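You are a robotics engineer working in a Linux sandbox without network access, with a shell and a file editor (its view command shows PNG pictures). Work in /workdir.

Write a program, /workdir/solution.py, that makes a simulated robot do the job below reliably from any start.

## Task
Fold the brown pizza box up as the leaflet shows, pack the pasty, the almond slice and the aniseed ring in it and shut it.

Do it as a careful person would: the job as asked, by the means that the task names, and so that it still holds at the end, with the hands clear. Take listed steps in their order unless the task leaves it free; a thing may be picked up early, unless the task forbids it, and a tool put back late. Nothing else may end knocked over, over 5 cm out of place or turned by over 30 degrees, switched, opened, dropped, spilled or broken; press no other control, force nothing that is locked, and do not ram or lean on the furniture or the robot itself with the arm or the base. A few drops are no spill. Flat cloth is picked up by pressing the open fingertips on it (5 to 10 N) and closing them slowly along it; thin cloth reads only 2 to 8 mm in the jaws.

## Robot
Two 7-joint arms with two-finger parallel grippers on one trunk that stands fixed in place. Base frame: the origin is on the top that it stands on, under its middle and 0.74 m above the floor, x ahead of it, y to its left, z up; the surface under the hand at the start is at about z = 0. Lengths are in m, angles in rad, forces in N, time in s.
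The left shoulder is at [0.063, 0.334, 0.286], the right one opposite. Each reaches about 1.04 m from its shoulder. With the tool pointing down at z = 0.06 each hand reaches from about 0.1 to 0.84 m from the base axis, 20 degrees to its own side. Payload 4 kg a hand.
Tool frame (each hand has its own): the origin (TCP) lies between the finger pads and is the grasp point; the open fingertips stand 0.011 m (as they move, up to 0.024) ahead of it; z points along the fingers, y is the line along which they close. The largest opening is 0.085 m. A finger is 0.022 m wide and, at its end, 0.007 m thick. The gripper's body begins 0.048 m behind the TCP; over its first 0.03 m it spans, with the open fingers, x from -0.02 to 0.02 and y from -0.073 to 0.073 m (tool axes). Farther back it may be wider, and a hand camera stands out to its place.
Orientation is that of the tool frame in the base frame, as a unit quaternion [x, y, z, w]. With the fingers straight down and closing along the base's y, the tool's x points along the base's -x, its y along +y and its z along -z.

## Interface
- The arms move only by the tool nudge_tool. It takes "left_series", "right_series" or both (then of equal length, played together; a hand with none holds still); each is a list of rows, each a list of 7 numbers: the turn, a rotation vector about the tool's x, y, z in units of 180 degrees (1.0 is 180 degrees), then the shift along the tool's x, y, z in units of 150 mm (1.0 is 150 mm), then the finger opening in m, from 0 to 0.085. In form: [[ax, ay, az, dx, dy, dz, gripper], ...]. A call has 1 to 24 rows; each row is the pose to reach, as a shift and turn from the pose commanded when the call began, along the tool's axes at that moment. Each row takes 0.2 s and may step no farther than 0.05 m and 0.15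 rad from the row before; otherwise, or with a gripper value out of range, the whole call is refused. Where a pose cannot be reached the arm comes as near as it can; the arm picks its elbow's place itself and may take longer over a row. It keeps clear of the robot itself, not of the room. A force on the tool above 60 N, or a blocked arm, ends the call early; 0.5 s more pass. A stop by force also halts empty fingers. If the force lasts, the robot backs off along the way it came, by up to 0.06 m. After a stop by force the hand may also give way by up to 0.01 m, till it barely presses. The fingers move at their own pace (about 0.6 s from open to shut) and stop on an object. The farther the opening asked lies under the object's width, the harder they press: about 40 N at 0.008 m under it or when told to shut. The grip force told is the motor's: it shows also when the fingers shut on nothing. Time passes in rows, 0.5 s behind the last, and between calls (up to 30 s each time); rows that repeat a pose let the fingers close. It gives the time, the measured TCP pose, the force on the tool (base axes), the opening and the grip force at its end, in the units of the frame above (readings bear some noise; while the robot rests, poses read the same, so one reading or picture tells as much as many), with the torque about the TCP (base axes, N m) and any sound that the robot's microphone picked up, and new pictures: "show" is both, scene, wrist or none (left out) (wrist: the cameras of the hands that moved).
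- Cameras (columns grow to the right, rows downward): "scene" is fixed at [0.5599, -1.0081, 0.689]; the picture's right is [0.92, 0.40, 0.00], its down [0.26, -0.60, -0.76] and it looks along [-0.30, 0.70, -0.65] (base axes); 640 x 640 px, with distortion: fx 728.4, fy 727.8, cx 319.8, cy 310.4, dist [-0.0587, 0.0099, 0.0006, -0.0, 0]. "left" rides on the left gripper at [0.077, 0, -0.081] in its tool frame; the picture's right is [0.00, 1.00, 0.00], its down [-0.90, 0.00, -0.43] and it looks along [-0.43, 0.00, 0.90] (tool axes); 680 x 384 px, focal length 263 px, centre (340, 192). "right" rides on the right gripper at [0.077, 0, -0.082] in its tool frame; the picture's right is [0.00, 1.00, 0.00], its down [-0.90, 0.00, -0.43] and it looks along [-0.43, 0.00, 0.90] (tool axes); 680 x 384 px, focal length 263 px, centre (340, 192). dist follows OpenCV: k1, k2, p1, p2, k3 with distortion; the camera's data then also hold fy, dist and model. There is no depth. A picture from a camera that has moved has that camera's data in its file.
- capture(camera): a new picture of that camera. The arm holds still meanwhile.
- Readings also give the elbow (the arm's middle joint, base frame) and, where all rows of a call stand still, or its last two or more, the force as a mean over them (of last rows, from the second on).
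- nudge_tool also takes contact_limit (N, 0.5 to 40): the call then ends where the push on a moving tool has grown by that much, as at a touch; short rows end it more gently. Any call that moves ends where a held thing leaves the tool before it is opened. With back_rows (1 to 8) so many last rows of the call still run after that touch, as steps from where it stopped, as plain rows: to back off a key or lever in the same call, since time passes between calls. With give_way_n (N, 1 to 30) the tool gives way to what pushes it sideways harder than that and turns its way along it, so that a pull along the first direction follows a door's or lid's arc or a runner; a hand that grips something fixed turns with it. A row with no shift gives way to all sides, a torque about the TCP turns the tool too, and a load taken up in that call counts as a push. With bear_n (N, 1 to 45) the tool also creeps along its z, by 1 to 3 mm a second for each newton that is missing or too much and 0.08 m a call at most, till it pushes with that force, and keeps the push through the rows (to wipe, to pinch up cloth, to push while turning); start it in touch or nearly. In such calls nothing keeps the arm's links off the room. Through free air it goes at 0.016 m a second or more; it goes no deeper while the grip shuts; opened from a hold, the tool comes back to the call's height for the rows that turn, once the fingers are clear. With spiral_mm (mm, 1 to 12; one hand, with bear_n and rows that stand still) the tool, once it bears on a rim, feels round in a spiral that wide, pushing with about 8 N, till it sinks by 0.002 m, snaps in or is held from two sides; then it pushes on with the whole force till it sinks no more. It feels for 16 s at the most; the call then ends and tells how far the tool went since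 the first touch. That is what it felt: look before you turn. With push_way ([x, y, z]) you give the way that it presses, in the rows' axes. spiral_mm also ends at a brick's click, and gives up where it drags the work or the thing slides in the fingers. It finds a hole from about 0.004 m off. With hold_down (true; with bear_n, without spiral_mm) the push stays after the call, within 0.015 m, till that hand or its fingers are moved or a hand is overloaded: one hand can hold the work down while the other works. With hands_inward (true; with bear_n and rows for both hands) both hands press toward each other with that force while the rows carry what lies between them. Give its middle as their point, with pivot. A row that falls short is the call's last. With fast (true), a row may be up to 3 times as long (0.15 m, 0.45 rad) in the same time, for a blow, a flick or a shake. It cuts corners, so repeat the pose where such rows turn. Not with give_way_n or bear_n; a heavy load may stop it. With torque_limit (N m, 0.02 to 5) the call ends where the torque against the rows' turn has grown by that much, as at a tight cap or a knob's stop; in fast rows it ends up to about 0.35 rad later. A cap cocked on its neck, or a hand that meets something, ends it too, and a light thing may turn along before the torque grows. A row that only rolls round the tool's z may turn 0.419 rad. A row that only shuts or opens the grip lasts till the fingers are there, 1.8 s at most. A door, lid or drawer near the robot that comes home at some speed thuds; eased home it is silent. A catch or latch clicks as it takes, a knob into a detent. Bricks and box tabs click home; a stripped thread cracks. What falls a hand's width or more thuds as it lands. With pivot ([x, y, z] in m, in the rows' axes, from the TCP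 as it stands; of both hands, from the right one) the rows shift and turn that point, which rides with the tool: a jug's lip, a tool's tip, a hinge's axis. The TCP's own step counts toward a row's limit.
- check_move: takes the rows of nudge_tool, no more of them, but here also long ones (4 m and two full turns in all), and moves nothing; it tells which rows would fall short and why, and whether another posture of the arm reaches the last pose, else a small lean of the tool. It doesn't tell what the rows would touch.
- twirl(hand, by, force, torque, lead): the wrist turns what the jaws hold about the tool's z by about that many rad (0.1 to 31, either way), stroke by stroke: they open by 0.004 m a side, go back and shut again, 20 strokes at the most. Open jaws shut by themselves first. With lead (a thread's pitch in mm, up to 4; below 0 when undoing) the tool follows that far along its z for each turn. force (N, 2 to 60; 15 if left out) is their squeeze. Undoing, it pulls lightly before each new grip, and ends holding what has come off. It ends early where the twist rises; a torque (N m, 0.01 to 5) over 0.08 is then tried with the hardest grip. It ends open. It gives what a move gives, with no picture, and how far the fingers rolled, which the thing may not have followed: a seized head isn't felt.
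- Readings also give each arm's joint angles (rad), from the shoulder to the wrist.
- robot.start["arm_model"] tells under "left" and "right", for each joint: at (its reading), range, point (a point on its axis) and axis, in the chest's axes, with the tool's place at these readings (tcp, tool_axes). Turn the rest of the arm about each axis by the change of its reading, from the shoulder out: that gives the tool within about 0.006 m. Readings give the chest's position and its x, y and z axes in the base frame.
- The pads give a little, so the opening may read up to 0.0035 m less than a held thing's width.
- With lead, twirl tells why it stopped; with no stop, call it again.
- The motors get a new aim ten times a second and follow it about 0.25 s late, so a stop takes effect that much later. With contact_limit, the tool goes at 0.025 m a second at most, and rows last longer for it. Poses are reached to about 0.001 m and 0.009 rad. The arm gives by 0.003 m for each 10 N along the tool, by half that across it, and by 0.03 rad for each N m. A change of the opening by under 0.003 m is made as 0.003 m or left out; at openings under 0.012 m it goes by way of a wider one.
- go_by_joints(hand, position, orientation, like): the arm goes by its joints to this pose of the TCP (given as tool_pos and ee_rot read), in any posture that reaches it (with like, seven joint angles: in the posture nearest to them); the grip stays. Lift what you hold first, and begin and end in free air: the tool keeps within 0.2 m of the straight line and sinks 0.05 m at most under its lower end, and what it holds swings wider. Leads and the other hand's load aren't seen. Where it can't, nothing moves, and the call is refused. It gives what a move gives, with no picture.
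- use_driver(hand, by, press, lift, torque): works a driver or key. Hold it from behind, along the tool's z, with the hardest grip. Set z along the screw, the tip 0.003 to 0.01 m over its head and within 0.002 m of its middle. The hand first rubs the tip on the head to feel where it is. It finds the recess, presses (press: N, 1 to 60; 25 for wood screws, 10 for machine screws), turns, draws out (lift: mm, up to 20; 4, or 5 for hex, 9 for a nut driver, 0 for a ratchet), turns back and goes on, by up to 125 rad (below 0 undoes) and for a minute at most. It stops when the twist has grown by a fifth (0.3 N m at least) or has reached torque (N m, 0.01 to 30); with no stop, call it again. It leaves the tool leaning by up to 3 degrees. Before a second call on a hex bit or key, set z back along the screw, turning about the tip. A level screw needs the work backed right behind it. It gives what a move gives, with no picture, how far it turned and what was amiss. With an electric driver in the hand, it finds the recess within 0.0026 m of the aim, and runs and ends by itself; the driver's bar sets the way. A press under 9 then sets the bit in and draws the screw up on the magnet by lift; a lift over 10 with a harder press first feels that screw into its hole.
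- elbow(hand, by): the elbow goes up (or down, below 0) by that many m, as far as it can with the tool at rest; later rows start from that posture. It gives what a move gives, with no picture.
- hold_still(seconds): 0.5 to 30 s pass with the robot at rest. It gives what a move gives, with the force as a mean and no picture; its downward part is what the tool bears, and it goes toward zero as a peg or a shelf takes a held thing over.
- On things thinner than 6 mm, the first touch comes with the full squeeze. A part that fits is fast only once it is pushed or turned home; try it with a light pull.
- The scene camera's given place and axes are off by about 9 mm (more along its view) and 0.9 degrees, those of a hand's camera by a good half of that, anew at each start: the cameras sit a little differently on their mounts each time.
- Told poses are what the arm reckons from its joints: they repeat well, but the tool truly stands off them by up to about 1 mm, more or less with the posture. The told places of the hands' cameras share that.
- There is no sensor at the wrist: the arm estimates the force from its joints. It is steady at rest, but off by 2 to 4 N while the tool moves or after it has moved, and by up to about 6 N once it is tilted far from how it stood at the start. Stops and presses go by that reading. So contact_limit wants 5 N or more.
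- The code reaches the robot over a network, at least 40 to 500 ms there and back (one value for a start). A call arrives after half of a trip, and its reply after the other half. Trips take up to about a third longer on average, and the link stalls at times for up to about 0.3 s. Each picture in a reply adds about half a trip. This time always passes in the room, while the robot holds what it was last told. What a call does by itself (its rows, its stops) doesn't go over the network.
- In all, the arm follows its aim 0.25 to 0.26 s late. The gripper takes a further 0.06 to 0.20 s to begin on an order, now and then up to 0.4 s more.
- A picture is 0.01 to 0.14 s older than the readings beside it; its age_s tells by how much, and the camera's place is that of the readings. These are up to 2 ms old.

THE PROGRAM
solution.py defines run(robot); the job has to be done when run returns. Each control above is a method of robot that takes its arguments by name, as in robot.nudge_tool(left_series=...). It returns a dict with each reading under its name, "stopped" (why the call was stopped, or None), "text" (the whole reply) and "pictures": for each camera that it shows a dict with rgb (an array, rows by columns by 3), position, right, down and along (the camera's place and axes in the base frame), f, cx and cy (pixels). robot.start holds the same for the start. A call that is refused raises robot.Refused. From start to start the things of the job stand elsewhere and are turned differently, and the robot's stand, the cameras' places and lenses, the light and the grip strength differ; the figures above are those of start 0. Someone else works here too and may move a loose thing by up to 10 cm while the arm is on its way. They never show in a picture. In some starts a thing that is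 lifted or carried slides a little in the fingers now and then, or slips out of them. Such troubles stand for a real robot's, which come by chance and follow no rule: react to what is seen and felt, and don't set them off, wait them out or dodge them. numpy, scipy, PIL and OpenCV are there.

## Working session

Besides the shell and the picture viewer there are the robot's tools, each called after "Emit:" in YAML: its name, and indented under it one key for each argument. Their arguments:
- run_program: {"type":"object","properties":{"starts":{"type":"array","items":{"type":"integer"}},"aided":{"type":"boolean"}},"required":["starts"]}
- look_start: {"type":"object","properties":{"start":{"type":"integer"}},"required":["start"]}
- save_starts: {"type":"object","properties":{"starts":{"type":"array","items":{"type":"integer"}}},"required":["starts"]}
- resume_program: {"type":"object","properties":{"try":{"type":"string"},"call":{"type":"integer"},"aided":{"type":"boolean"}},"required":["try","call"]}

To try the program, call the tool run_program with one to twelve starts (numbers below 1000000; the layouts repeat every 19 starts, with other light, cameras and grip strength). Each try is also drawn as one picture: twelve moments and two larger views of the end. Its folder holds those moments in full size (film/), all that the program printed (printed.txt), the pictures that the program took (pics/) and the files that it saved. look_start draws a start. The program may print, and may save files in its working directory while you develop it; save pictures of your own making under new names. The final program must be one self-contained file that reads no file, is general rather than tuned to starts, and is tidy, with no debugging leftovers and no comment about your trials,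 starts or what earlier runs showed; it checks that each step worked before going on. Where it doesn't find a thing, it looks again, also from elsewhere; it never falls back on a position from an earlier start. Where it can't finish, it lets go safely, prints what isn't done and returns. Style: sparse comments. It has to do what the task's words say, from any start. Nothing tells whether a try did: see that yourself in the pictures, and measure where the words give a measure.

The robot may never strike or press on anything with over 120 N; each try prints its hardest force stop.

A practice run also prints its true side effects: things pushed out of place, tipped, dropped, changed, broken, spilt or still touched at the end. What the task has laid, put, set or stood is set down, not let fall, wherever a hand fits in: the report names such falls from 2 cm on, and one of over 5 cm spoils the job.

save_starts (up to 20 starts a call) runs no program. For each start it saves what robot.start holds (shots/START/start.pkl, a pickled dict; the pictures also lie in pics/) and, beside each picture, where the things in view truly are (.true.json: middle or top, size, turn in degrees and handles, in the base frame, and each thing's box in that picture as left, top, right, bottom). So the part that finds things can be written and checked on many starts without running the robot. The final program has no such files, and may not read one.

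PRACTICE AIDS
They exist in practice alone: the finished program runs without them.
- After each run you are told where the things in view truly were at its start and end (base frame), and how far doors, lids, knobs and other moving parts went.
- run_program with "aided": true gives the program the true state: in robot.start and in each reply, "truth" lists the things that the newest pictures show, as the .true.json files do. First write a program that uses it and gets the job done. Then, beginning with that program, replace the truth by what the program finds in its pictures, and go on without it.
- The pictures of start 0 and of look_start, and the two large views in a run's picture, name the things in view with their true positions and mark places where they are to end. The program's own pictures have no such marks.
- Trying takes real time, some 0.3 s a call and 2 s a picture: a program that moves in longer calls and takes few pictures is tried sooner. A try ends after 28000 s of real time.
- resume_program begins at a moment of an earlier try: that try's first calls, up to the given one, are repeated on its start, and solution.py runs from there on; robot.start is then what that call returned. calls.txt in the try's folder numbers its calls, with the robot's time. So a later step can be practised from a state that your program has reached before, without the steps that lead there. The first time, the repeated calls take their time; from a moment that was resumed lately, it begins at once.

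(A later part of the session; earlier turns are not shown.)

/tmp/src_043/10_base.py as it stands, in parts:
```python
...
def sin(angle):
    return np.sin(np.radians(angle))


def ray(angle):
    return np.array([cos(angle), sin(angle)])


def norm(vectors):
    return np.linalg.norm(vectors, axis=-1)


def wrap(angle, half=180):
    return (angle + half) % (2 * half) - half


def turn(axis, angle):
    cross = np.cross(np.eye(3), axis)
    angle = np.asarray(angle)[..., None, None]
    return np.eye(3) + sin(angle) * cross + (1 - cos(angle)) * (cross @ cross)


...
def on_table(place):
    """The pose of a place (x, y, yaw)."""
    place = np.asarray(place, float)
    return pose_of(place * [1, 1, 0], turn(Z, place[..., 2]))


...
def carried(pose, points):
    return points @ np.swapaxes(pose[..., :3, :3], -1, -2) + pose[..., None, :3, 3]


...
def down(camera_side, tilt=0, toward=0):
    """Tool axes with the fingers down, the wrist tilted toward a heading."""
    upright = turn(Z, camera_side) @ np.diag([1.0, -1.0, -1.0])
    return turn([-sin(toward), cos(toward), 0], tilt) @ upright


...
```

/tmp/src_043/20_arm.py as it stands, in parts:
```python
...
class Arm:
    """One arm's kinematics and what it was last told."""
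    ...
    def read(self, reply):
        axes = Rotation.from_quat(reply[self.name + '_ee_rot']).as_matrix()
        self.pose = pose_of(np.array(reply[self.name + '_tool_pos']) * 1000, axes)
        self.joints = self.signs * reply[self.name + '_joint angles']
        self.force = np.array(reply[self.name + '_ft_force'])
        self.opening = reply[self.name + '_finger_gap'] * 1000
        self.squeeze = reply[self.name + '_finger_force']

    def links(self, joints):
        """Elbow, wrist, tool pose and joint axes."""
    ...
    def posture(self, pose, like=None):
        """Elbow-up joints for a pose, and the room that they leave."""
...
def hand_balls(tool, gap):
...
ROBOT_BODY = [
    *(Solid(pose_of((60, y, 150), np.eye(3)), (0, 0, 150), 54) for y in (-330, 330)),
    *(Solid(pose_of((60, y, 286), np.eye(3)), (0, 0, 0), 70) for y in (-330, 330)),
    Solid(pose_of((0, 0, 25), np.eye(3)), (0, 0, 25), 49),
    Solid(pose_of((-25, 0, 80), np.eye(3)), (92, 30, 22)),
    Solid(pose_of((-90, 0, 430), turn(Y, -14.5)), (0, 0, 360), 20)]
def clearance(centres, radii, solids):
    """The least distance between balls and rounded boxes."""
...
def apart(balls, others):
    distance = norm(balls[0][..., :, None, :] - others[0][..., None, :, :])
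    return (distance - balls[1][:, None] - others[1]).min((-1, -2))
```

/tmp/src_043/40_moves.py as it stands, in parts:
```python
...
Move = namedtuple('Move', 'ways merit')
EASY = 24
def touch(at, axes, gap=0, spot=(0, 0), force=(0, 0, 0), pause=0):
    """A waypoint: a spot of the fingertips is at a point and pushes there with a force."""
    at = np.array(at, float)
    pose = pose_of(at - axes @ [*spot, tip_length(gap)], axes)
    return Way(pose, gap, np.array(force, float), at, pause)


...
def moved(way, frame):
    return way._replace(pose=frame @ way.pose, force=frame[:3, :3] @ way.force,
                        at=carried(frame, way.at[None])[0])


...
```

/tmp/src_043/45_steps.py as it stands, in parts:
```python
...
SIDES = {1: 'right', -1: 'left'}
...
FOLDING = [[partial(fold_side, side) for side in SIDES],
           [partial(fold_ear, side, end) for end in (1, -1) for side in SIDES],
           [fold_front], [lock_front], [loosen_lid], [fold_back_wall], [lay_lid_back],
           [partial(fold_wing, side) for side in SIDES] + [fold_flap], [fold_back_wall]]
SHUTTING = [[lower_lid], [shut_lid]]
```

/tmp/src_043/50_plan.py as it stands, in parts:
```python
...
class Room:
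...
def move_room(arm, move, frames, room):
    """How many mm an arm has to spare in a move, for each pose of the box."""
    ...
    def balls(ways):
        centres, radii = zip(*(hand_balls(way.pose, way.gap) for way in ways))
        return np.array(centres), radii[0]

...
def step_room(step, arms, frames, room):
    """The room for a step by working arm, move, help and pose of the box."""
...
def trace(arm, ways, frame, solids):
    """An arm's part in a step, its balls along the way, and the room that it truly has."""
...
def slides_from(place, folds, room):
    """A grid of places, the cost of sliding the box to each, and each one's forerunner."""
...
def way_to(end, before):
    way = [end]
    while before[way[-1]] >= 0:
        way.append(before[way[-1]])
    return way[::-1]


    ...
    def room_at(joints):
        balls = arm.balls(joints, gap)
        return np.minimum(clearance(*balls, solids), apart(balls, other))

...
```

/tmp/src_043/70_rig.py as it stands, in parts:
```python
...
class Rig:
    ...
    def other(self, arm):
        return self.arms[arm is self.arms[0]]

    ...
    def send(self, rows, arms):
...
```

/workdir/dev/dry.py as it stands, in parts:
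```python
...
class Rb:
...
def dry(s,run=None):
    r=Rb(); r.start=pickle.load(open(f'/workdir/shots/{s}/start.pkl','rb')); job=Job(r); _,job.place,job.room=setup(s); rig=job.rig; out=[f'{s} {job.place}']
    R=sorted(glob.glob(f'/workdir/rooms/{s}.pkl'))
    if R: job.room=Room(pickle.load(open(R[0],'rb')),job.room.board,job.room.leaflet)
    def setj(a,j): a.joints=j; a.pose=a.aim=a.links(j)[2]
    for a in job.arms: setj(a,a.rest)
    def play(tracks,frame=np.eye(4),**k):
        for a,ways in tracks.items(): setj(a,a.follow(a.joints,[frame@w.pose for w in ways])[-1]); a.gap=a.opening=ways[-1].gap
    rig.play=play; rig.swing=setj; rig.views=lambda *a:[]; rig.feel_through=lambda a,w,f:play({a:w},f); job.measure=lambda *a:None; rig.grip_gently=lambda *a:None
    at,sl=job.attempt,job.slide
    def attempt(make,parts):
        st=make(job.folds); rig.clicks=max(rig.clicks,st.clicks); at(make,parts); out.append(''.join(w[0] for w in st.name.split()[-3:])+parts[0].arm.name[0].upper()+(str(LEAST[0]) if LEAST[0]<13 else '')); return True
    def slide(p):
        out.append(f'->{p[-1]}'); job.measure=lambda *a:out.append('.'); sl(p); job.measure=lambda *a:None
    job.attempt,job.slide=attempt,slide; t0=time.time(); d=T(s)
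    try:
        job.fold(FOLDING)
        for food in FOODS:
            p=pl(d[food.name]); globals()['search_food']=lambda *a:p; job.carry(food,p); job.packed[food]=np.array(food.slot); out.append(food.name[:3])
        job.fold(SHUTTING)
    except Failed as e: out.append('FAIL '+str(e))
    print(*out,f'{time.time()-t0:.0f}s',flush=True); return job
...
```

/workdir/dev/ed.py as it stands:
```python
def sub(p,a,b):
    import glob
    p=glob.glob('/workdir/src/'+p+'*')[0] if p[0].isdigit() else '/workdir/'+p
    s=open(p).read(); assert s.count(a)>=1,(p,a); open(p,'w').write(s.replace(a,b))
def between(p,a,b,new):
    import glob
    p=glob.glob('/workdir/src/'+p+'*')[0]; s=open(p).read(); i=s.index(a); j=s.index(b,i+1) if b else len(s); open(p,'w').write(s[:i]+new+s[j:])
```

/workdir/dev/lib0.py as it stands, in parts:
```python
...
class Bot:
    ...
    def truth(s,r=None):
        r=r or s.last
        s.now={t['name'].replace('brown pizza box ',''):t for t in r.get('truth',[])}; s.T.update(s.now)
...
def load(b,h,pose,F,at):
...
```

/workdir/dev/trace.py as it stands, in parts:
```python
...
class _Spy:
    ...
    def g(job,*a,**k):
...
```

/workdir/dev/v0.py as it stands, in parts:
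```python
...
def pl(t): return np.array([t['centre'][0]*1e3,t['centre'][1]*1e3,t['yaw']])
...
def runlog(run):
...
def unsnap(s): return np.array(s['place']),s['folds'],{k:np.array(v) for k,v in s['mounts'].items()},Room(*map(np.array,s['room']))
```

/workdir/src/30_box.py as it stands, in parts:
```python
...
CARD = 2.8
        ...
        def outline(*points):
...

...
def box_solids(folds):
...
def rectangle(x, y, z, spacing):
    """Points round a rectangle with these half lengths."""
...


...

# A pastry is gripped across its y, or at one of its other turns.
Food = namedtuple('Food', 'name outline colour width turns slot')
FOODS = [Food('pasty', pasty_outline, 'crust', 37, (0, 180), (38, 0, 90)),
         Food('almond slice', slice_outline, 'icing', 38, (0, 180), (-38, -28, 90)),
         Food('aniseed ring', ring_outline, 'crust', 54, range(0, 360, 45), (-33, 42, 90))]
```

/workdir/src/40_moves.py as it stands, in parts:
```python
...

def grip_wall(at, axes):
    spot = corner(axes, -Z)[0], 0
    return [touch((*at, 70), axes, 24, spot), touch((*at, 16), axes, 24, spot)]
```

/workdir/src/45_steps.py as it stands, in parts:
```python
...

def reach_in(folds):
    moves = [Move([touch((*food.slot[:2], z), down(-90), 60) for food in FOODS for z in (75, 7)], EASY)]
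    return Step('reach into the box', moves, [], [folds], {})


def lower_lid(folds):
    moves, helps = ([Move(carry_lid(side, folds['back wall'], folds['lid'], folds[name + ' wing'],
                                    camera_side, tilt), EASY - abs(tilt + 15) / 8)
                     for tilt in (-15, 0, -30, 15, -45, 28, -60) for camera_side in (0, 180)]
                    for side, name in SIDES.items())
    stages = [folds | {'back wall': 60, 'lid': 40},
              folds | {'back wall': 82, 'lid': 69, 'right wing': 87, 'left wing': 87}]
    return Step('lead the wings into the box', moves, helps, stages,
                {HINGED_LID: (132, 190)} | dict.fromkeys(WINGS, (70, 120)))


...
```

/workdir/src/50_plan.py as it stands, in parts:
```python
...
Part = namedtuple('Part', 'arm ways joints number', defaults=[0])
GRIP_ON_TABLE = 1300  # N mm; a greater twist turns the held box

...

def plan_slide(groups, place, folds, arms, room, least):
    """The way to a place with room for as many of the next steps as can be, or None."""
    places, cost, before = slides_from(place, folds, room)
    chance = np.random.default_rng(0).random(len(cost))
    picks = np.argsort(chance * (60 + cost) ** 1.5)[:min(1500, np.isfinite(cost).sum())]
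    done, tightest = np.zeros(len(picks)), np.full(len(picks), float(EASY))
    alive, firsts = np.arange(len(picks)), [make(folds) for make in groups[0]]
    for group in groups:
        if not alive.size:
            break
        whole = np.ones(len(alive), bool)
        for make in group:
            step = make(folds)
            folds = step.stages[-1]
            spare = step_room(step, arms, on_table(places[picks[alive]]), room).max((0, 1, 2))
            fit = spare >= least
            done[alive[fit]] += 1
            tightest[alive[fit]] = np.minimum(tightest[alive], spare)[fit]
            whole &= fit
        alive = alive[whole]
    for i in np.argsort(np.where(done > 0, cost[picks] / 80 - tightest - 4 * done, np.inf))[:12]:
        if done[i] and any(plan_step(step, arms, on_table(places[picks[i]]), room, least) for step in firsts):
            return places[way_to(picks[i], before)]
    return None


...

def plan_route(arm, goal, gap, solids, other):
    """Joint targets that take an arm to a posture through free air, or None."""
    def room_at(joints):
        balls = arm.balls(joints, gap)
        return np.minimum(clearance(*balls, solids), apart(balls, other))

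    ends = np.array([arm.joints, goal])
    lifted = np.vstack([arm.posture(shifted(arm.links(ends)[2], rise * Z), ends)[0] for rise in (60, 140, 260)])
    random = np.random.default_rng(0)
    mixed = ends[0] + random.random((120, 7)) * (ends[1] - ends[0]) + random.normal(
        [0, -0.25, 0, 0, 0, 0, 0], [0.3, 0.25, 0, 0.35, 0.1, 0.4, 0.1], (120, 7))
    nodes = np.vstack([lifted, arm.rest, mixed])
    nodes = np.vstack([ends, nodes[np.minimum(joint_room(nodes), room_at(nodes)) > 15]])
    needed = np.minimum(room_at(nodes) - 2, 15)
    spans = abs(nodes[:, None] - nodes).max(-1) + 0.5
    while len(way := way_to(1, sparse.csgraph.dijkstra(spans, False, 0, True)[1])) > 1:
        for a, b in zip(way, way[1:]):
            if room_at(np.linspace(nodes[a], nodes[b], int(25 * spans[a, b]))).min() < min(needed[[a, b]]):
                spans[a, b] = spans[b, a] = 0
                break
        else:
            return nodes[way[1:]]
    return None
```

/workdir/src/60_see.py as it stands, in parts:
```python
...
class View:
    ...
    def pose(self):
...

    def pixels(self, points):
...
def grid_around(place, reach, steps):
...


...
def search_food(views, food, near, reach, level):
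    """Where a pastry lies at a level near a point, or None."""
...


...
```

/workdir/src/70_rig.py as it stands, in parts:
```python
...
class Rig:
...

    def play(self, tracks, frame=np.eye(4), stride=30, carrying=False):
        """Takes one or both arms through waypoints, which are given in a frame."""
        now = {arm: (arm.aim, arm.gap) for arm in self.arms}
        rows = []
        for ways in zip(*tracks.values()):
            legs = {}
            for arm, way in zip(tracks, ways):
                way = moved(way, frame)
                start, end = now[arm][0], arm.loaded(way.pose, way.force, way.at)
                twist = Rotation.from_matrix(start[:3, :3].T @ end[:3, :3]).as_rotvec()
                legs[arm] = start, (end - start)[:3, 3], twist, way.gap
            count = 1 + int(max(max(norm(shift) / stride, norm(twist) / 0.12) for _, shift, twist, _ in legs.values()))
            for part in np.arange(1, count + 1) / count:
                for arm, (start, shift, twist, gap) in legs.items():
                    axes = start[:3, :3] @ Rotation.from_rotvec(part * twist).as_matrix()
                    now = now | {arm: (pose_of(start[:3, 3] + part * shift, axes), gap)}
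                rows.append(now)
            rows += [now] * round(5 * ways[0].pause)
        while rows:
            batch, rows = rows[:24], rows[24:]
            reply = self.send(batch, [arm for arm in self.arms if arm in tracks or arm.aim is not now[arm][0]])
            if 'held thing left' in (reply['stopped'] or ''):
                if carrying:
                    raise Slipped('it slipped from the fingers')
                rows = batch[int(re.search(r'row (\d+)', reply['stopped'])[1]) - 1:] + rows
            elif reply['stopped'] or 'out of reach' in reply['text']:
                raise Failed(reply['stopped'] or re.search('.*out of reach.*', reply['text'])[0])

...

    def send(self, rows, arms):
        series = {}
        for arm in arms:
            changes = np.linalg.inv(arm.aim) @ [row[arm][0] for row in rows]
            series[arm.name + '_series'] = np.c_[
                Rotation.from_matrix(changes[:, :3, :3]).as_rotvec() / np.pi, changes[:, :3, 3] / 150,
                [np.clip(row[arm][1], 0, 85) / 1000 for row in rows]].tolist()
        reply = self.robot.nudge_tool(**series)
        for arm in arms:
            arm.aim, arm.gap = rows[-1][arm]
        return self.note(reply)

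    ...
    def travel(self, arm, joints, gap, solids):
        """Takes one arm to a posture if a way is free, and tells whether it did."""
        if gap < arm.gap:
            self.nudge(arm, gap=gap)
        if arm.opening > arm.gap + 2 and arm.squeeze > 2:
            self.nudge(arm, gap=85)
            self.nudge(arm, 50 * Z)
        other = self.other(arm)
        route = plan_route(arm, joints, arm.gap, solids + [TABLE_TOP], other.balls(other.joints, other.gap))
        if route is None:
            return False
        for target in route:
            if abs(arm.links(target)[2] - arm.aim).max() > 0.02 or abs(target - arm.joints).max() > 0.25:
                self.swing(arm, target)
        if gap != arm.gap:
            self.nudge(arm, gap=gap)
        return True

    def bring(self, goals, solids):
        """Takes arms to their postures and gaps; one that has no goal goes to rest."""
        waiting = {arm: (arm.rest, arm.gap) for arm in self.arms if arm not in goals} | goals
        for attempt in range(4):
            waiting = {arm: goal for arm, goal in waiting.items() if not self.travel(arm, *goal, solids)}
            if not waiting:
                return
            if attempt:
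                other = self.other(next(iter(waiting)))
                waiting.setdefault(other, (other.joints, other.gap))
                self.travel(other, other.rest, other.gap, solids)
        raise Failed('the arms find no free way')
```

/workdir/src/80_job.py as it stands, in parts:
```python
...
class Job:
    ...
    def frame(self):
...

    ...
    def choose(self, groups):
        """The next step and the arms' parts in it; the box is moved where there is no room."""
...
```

```bash
cd /workdir && export OMP_NUM_THREADS=1; cat > /tmp/p.py <<'EOF'
exec(open('/workdir/dev/v0.py').read())
log,snaps,rv=runlog('045_start4')
caps=[l for l in log if l['call']=='capture']; i=[k for k,l in enumerate(caps) if l['n']==263][0]
place,folds,M,room=unsnap(snaps[-1])
V=rv(i,i+2,M)
for l in log:
    if l['n'] in (265,267): print(l['n'],l['right_tool_pos'],Rotation.from_quat(l['right_ee_rot']).as_matrix(),l['aims']['right'][0])
print(V[0].truth['pasty'])
ims=[]
for v in V:
    im=v.rgb[...,::-1].copy(); p=search_food([v],FOODS[0],np.array([545,-550.]),40,12); print(p)
    for q in v.pixels(carried(on_table(p),FOODS[0].outline(0)+12*Z)): cv2.circle(im,tuple(np.int32(q)),1,(0,255,0),-1)
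    ims.append(im)
cv2.imwrite('/tmp/o.png',np.hstack(ims))
EOF
python /tmp/p.py
```

```text
265 [0.5462, -0.5511, 0.0982] [[ 0.73 -0.68  0.  ]
 [-0.68 -0.73  0.  ]
 [-0.   -0.   -1.  ]] [[   0.74   -0.68   -0.    545.85]
 [  -0.68   -0.74   -0.   -550.8 ]
 [  -0.      0.     -1.     98.01]
 [   0.      0.      0.      1.  ]]
267 [0.543, -0.5541, 0.0468] [[ 0.73 -0.68 -0.01]
 [-0.68 -0.73 -0.01]
 [-0.    0.01 -1.  ]] [[   0.74   -0.68    0.    545.23]
 [  -0.68   -0.74   -0.   -551.67]
 [  -0.      0.     -1.     38.01]
 [   0.      0.      0.      1.  ]]
{'name': 'pasty', 'centre': [0.542, -0.549, 0.023], 'size': [0.084, 0.037, 0.022], 'yaw': 134.0, 'tilt': 0, 'foot_top_z': [0.012, 0.034], 'n': 263}
[ 545.99 -550.74  137.78]
[ 543.52 -551.73  134.44]
```

View /tmp/o.png

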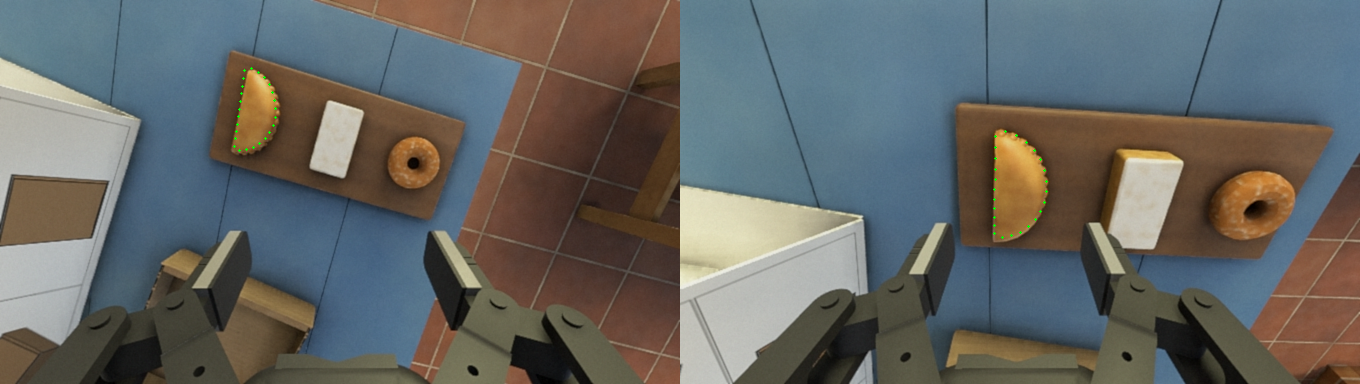

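```bash
cd /workdir && export OMP_NUM_THREADS=1; cat > /tmp/p.py <<'EOF'
exec(open('/workdir/dev/v0.py').read())
log,snaps,rv=runlog('045_start4')
for l in log:
    if 263<=l['n']<=269 or l['n'] in (289,): print(l['n'],round(l.get('t',0),1),[(l['truth'][k]['centre'],l['truth'][k]['yaw']) for k in ('pasty','almond slice') if k in l['truth']])
def dev(a,q0,q1):
    P=a.links(np.linspace(q0,q1,40))[2][:,:3,3]; d=P[-1]-P[0]; t=np.clip((P-P[0])@d/(d@d+1e-9),0,1)
    return norm(P-P[0]-t[:,None]*d).max(), min(P[0,2],P[-1,2])-P[:,2].min(), abs(q1-q0).max()
R=[]
for s in (0,4,17,2,10,11):
    log,snaps,rv=runlog(f'045_start{s}'); st=pickle.load(open(f'shots/{s}/start.pkl','rb')); arms={h:Arm(h,st) for h in('left','right')}
    for l in log:
        if l['call']=='capture': continue
        if l['call']=='go_by_joints':
            a=arms[l['kw']['hand']]; o=arms['left' if a.name=='right' else 'right']; q1=np.array(l['kw']['like'])*a.signs; Q=np.linspace(a.joints,q1,30)
            R.append([*dev(a,a.joints,q1),apart(a.balls(Q,a.opening),o.balls(o.joints,o.opening)).min(),clearance(*a.balls(Q,a.opening),ROBOT_BODY).min(),abs(a.signs*l[a.name+'_joint angles']-q1).max(),(l['t']-t0-1.3)*.35/abs(q1-a.joints).max()])
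        for a in arms.values(): a.read(l)
        t0=l['t']
R=np.array(R); print(len(R)); print(np.sort(R,0)[-6:]); print(np.sort(R,0)[:6])
EOF
python /tmp/p.py
cat > /tmp/q.py <<'EOF'
exec(open('/tmp/p.py').read().split("R=[]")[0].replace("for l in log:","for l in []:"))
class Rb:
    class Refused(Exception): pass
for s in (2,11,17,10):
    log,snaps,rv=runlog(f'045_start{s}'); sn=[x for x in snaps if x['tag']=='choose'][-1]
    r=Rb(); r.start=pickle.load(open(f'shots/{s}/start.pkl','rb')); job=Job(r); job.place,job.folds,_,job.room=unsnap(sn); job.rig.clicks=sn['clicks']
    l=[l for l in log if l['n']<=sn['n'] and 'aims' in l][-1]
    for a in job.arms: a.read(l); a.aim,a.gap=l['aims'][a.name]
    def swing(a,q):
        o=job.rig.other(a); Q=np.linspace(a.joints,q,30); print(s,a.name,a.joints,q,np.array([*dev(a,a.joints,q),apart(a.balls(Q,a.gap),o.balls(o.joints,o.gap)).min(),clearance(*a.balls(Q,a.gap),ROBOT_BODY).min()]),a.pose[:3,3],a.links(q)[2][:3,3]); a.joints=q; a.pose=a.aim=a.links(q)[2]
    def nudge(a,by=0,gap=None): a.gap=a.opening=gap
    job.rig.swing=swing; job.rig.nudge=nudge
    G=FOLDING+SHUTTING; L=sn['left']; g=[list(x) for x in G[len(G)-len(L):]]; g[0]=[m for m in g[0] if m(job.folds).name in L[0]]
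    try: job.attempt(*job.choose(g))
    except AttributeError: pass
EOF
python /tmp/q.py
```

```text
263 0 [([0.542, -0.549, 0.023], 134.0), ([0.482, -0.607, 0.023], 134.0)]
264 602.5 [([0.542, -0.549, 0.023], 134.0), ([0.482, -0.607, 0.023], 134.0)]
265 604.5 [([0.542, -0.549, 0.023], 134.0), ([0.482, -0.607, 0.023], 134.0)]
266 0 [([0.542, -0.549, 0.023], 134.0), ([0.482, -0.607, 0.023], 134.0)]
267 606.2 [([0.52, -0.57, 0.022], 132.0), ([0.482, -0.607, 0.023], 134.0)]
268 612.9 [([0.539, -0.552, 0.023], 136.0), ([0.483, -0.606, 0.023], 134.0)]
269 613.9 [([0.539, -0.553, 0.023], 136.0), ([0.483, -0.606, 0.023], 134.0)]
289 0 [([0.523, -0.575, 0.023], 135.0), ([0.482, -0.607, 0.023], 134.0)]
243
[[114.47   9.86   2.65 386.34  48.39   0.25   8.88]
 [120.78  10.21   2.72 386.64  48.4    0.27   8.91]
 [156.97  10.72   2.91 394.17  48.4    0.28   9.4 ]
 [241.5   11.76   3.08 403.88  48.41   0.28  11.42]
 [261.13  15.22   3.1  404.37  48.41   0.37  11.52]
 [276.96  15.7    3.31 429.53  48.41   0.54  16.49]]
[[  0.     0.     0.01  10.02  13.62   0.   -18.38]
 [  0.     0.     0.01  10.66  15.01   0.   -14.  ]
 [  0.     0.     0.01  10.8   15.13   0.   -10.35]
 [  0.     0.     0.01  11.96  15.68   0.    -8.98]
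 [  0.01   0.     0.02  14.59  16.32   0.    -7.37]
 [  0.02   0.     0.02  17.99  16.99   0.    -5.83]]
2 right [-0.48  0.53 -0.03  1.99  0.23  0.94  0.36] [ 0.54  0.32 -0.    2.17  0.    0.74  1.59] [ 26.12   0.     1.22 -36.15  48.19] [ 355.2 -428.1  102.2] [ 314.51 -175.7   126.56]
2 left [-0.97  0.62 -0.06  1.61 -0.49  0.97 -1.26] [-1.34  0.51 -0.02  1.62  0.22  1.21 -1.79] [ 27.26   1.19   0.71 -37.62  48.33] [ 205.5 -154.2  153.7] [207.96 -65.76 189.69]
2 left [-1.34  0.51 -0.02  1.62  0.22  1.21 -1.79] [-1.7   0.84 -0.    1.52  0.78  1.05 -2.2 ] [17.04  0.    0.56 23.69 23.03] [207.96 -65.76 189.69] [ 179.68 -198.52  100.87]
11 left [-1.61  0.65  0.01  1.73  0.38  0.95 -2.26] [-1.12  0.89  0.    1.18 -0.04  1.14  1.12] [ 11.47   0.38   3.38 -70.79  48.16] [ 140.4 -100.4  102.5] [ 301.47 -196.23   88.81]
11 left [-1.12  0.89  0.    1.18 -0.04  1.14  1.12] [-1.21  0.21  0.    1.92 -0.1   1.84  0.11] [ 12.33   0.     1.   -72.8   42.32] [ 301.47 -196.23   88.81] [ 77.99 200.   322.26]
11 left [-1.21  0.21  0.    1.92 -0.1   1.84  0.11] [-0.82  0.04  0.    1.62  0.    1.49  0.  ] [ 31.37   6.83   0.4  154.52  42.32] [ 77.99 200.   322.26] [285.58  89.14 370.  ]
11 right [ 0.35  0.51  0.08  2.21  0.11  0.85 -0.59] [ 1.71  0.35 -0.    2.41 -0.65  0.58  0.84] [12.65  1.9   1.43 70.07 43.63] [ 233.6 -215.8   86.9] [129.4  -83.49 100.17]
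11 left [-0.82  0.04  0.    1.62  0.    1.49  0.  ] [-1.12  0.89  0.    1.18 -0.04  1.14  1.12] [ 45.63   0.     1.12 105.74  48.12] [285.58  89.14 370.  ] [ 301.47 -196.23   88.81]
17 right [ 2.4   0.53  0.03  2.36 -0.5   0.88 -0.17] [ 2.47 -0.44  0.03  1.64 -0.22  1.29  0.03] [107.36   0.     0.97  50.27  17.84] [  30.  -157.2  100.5] [-142.19 -101.2   544.72]
17 right [ 2.47 -0.44  0.03  1.64 -0.22  1.29  0.03] [ 1.11 -1.    0.03  1.92 -0.16  0.52  0.16] [82.03  0.    1.37 60.04 33.81] [-142.19 -101.2   544.72] [ 159.66 -155.53  745.11]
17 right [ 1.11 -1.    0.03  1.92 -0.16  0.52  0.16] [-0.52  0.04  0.    1.62  0.    1.49  0.  ] [157.94   0.     1.63 130.81  48.02] [ 159.66 -155.53  745.11] [ 346.53 -493.7   370.  ]
17 left [-1.42  0.62  0.04  1.8  -0.03  0.72  0.3 ] [-1.42  0.81 -0.    1.4   0.08  1.27  0.19] [ 1.65  0.21  0.55 45.6  44.23] [ 138.9 -116.2   82.6] [ 150.23 -114.71   96.44]
10 left [-1.52  0.52 -0.03  2.02  0.35  0.87 -1.03] [-1.79 -0.1  -0.    1.84  0.05  1.56 -0.95] [29.21  0.    0.69 31.76 39.27] [145.5  19.2 100. ] [ 27.48 112.6  346.93]
10 left [-1.79 -0.1  -0.    1.84  0.05  1.56 -0.95] [-0.99 -0.63 -0.02  1.91  0.17  1.55 -0.29] [29.45  0.    0.8  20.51 48.1 ] [ 27.48 112.6  346.93] [180.72 231.52 425.54]
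10 left [-0.99 -0.63 -0.02  1.91  0.17  1.55 -0.29] [-1.04 -0.26 -0.02  1.45  0.28  1.16 -0.13] [ 4.98  0.    0.46 22.2  48.1 ] [180.72 231.52 425.54] [322.35  18.56 600.67]
10 left [-1.04 -0.26 -0.02  1.45  0.28  1.16 -0.13] [-0.63  0.04  0.    1.62  0.    1.49  0.  ] [ 25.18   0.     0.41 -18.08  48.1 ] [322.35  18.56 600.67] [327.15 136.17 370.  ]
10 right [ 1.16  0.7  -0.03  1.66 -0.02  1.   -0.17] [ 1.11  0.62  0.    1.74  0.    0.78 -0.22] [  1.47   0.     0.22 -24.22  48.11] [246.3  58.   84.8] [265.32  87.22  94.13]
```

```bash
cd /workdir && export OMP_NUM_THREADS=1; cp -r src /tmp/src_045; tail -n 3 runs/045_start0/trace.txt | cut -c1-200; cat > /tmp/e.py <<'EOF'
exec(open('/workdir/dev/ed.py').read())
# routes
sub('50',"""        return np.minimum(clearance(*balls, solids), apart(balls, other))

    ends =""","""        return np.stack([clearance(*balls, solids), apart(balls, other)], -1)

    if room_at(goal)[1] < -4:
        return None
    ends =""")
sub('50',"""    random = np.random.default_rng(0)
    mixed = ends[0] + random.random((120, 7)) * (ends[1] - ends[0]) + random.normal(""","""    mixed = ends[0] + CHANCE.random((120, 7)) * (ends[1] - ends[0]) + CHANCE.normal(""")
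sub('50',"room_at(nodes)) > 15]])","room_at(nodes).min(1)) > 15]])")
sub('50',"if room_at(np.linspace(nodes[a], nodes[b], int(25 * spans[a, b]))).min() < min(needed[[a, b]]):","if (room_at(np.linspace(nodes[a], nodes[b], int(25 * spans[a, b]))) < needed[[a, b]].min(0)).any():")
sub('50',"GRIP_ON_TABLE = 1300","CHANCE = np.random.default_rng(0)\nGRIP_ON_TABLE = 1300")
between('50','def plan_slide','def plan_route','''def plan_hold(places, folds, arms, room):
    """The hold on a wall that takes the box through most of some places, and through how many."""
    walls = [((side * 86, y), 90) for side, name in SIDES.items() for y in (0, 50, -50) if folds[name + ' side'] > 75]
    walls += [((x, -88), 0) for x in (0, 45, -45) if folds['inner wall'] > 75]
    grips = [Move(grip_wall(at, down(side + flip) @ turn(Y, lean)), EASY - abs(lean) / 5)
             for at, side in walls for flip in (0, 180) for lean in (0, 20, -20, 35, -35)]
    raised = [solid for solid in box_solids(folds) if solid.pose[2, 3] > 45]
    frames, options = on_table(places), []
    for arm, grip in itertools.product(arms, grips):
        if all(clearance(*hand_balls(way.pose, way.gap), raised) > 8 for way in grip.ways):
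            spare = np.minimum.accumulate(move_room(arm, grip, frames, room))
            options += [(int((spare > 4).sum()), spare[spare > 4][-1], arm, grip)] if spare[1] > 4 else []
    best = 1, np.inf, None
    for count, spare, arm, grip in sorted(options, key=lambda option: option[:2], reverse=True)[:12]:
        above, grasp = grip.ways
        ways = [moved(above, frames[0]), *(moved(grasp, frame) for frame in frames[:count])]
        part, _, left = trace(arm, ways, np.eye(4), room.solids)
        count = int((np.minimum.accumulate(left) > 2).sum()) - 1
        spare = min(spare, left[:count + 1].min(initial=EASY)) - abs(part.joints - arm.joints).max()
        best = max(best, (count, spare, part), key=lambda option: option[:2])
    return best[2], best[0]


def plan_slide(merit, suits, place, folds, arms, room):
    """The way to a place of great merit that suits and that the hands can take the box to, or None."""
    def can_slide(way):
        part, count = plan_hold(way, folds, arms, room)
        return part and (count == len(way) or can_slide(way[count - 1:]))

    places, cost, before = slides_from(place, folds, room)
    picks = np.argsort(CHANCE.random(len(cost)) * (60 + cost) ** 1.5)[:min(1500, np.isfinite(cost).sum())]
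    worth = merit(places[picks]) - cost[picks] / 80
    for end in picks[np.argsort(-worth)[:min(40, np.isfinite(worth).sum())]]:
        way = places[way_to(end, before)]
        if len(way) > 1 and suits(places[end]) and can_slide(way):
            return way
    return None


def room_ahead(groups, folds, arms, room, least, places):
    """The merit of places, by how many of the next steps have room there and how much."""
    done, tightest = np.zeros(len(places)), np.full(len(places), float(EASY))
    alive = np.arange(len(places))
    for group in groups:
        if not alive.size:
            break
        whole = np.ones(len(alive), bool)
        for make in group:
            step = make(folds)
            folds = step.stages[-1]
            spare = step_room(step, arms, on_table(places[alive]), room).max((0, 1, 2))
            fit = spare >= least
            done[alive[fit]] += 1
            tightest[alive[fit]] = np.minimum(tightest[alive], spare)[fit]
            whole &= fit
        alive = alive[whole]
    return np.where(done > 0, tightest + 4 * done, -np.inf)


def finger_prints(gap):
    """Points round the two fingertips."""
    return np.vstack([rectangle(11, 6, 9, 5) + side * (gap / 2 + 6) * Y for side in (-1, 1)])


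def room_beside(points, foods):
    """How far the nearest of some points is from the pastries at their places."""
    least = np.full(points.shape[:-2], np.inf)
    for food, place in foods.items():
        edges = spatial.ConvexHull(carried(on_table(place), food.outline(0))[:, :2]).equations
        least = np.minimum(least, (points[..., :2] @ edges[:, :2].T + edges[:, 2]).max(-1).min(-1))
    return least


def free_slot(food, angle, packed):
    """Where in the box the hand has room to lay a pastry down, as near to its own spot as can be."""
    spots = grid_around((0, 4, 90), (60, 60, 180), (3, 3, 90)).reshape(-1, 3)
    points = carried(on_table(spots), np.vstack([food.outline(0) @ turn(Z, angle), finger_prints(food.width(angle) + 8)]))
    spare = np.minimum(room_beside(points, packed), 79 - abs(points[..., :2] - (0, 4)).max((1, 2)))
    offsets = wrap(spots - food.slot - (0, 0, angle * food.oblong)) * [1, 1, 0.3]
    return spots[(40 * np.minimum(spare, 3) - norm(offsets)).argmax()]


def grips_on(food, loose):
    """The turns and openings with which the fingers fit round a pastry, the roomier ones alone."""
    others = {other: place for other, place in loose.items() if other != food}
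    for extra in (28, 20, 14, 8):
        gaps = {angle: food.width(angle) + extra for angle in food.turns}
        if grips := [(angle, gap) for angle, gap in gaps.items() if gap <= 85 and room_beside(
                carried(on_table(loose[food] + (0, 0, angle)), finger_prints(gap)), others) > 2]:
            return grips
    return []


def plan_carry(food, loose, level, packed, box, arms, solids):
    """An arm's way down to a pastry, low over the box's wall and down to a free spot, or None."""
    def in_box(spot):
        return np.r_[(on_table(box) @ [*spot[:2], 0, 1])[:2], box[2] + spot[2]]

    moves = []
    for angle, gap in grips_on(food, loose):
        start, end = loose[food] + (0, 0, angle), in_box(free_slot(food, angle, packed))
        vias = [in_box((*via, 0)) for via in ((0, -60), (170, -40), (-170, -40), (0, -190), (240, 60), (-240, 60))]
        twists = {wrap(end[2] - start[2] + 180 * flip) for flip in (0, food.even)}
        moves += [Move(carry_food(start, via, end, twist, lean, level, food.width(angle), gap),
                       EASY - abs(lean) / 2 - abs(twist) / 60 - norm(np.array([start, end])[:, :2] - via[:2]).sum() / 150)
                  for lean in (0, 12, -12, 24, -24) for via in vias for twist in twists]
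    if not moves:
        return None
    spare = []
    for arm in arms:
        joints, left = arm.posture(np.array([[way.pose for way in move.ways] for move in moves]))
        left = np.minimum(left, clearance(*arm.balls(joints, 85), solids)).min(1)
        spare.append(np.minimum(left, [max(4, move.merit) for move in moves]))
    for i, m in sorted(np.argwhere(np.array(spare) > 3).tolist(), key=lambda at: -spare[at[0]][at[1]]):
        part, _, left = trace(arms[i], moves[m].ways, np.eye(4), solids)
        if left.min() > 2:
            return part
    return None


''')
between('30','# A pastry is gripped','','''class Food(namedtuple('Food', 'name outline colour turns even slot')):
    """A pastry: the turns at which it can be gripped, whether its two sides are alike, its spot in the box."""

    def width(self, angle):
        return np.ptp(self.outline(0)[:, :2] @ ray(angle + 90))

    @property
    def oblong(self):
        return self.width(90) > self.width(0) + 5


FOODS = [Food('pasty', pasty_outline, 'crust', (0, 180), False, (38, 0, 90)),
         Food('almond slice', slice_outline, 'icing', (0, 90, 180, 270), True, (-38, -28, 90)),
         Food('aniseed ring', ring_outline, 'crust', range(0, 360, 45), True, (-33, 42, 90))]


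''')
sub('40',"""def grip_wall(""",'''def carry_food(start, via, end, twist, lean, level, width, gap):
    """Down to a pastry, low over the wall and down to the box's floor; in the base frame."""
    def hand(at, height, gap=width):
        return touch((*at[:2], height + 11 * sin(abs(lean))), down(at[2]) @ turn(Y, lean), width)._replace(gap=gap)

    via, end = np.r_[via[:2], start[2] + 0.7 * twist], np.r_[end[:2], start[2] + twist]
    return [hand(start, 75, gap), hand(start, level + 26, gap), hand(start, level + 3, gap),
            *(hand(at, 51) for at in [*np.linspace(start, via, 7), (via + end) / 2, end]),
            hand(end, CARD + 4), hand(end, 75)]


def grip_wall(''')
between('45','def reach_in','def lower_lid','')
# rig
sub('70',"stride=30, carrying=False):","stride=30, carrying=False, **options):")
sub('70',"arm.aim is not now[arm][0]])","arm.aim is not now[arm][0]], options)")
sub('70',"def send(self, rows, arms):","def send(self, rows, arms, options):")
sub('70',"nudge_tool(**series)","nudge_tool(**series, **options)")
sub('70',"""        for target in route:
            if abs(arm.links(target)[2] - arm.aim).max() > 0.02 or abs(target - arm.joints).max() > 0.25:
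                self.swing(arm, target)
""","""        try:
            for target in route:
                if abs(arm.links(target)[2] - arm.aim).max() > 0.02 or abs(target - arm.joints).max() > 0.25:
                    self.swing(arm, target)
        except self.robot.Refused:
            return False
""")
sub('70',"for attempt in range(4):","for attempt in range(5):")
EOF
python /tmp/e.py; cat > /tmp/p.py <<'EOF'
exec(open('/workdir/dev/v0.py').read())
_s=search
def search(*a):
    global SC; r=_s(*a); SC=r[1]; return r
for run,ns in (('045_start4',(263,289,314,317,338)),('045_start0',(289,306,308,324,326,347))):
    log,snaps,rv=runlog(run); caps=[l for l in log if l['call']=='capture']; _,_,M,room=unsnap(snaps[-1])
    for n in ns:
        i=[k for k,l in enumerate(caps) if l['n']==n][0]; v=rv(i,i+1,M)[0]; c=v.pose[:3,3]-v.pose[:3,2]*v.pose[2,3]/v.pose[2,2]; o=[]
        for f in FOODS:
            search_food([v],f,c,200,8); t=v.truth.get(f.name); o.append(f"{SC:.2f}{'*' if t and abs(pl(t)[:2]-c[:2]).max()<200 else ' '}")
        print(run,n,*o)
EOF
python /tmp/p.py
```

```text
#378 854s   look left 400
#382 871s     pre [ 343.9 -361.6   81.3] err[0.1 0.1 0. ] bw=87 lid=64 rw=87 lw=87
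#388 885s     True [ 343.4 -361.6   81.2] err[-0.9  0.2 -0.1] bw=91 lid=88(91)
045_start4 263 1.54* 2.00* 1.67*
045_start4 289 1.69* 2.00* 1.44*
045_start4 314 1.66* 2.00* 1.57*
045_start4 317 1.63* 1.62* 1.34*
045_start4 338 1.58* 2.00* 1.56*
045_start0 289 1.71* 2.00* 1.69*
045_start0 306 1.68* 2.00  0.75 
045_start0 308 1.44* 2.00* 1.68*
045_start0 324 1.78* 1.81* 0.80 
045_start0 326 1.45* 1.84  1.68*
045_start0 347 1.05  1.83* 1.65*
```

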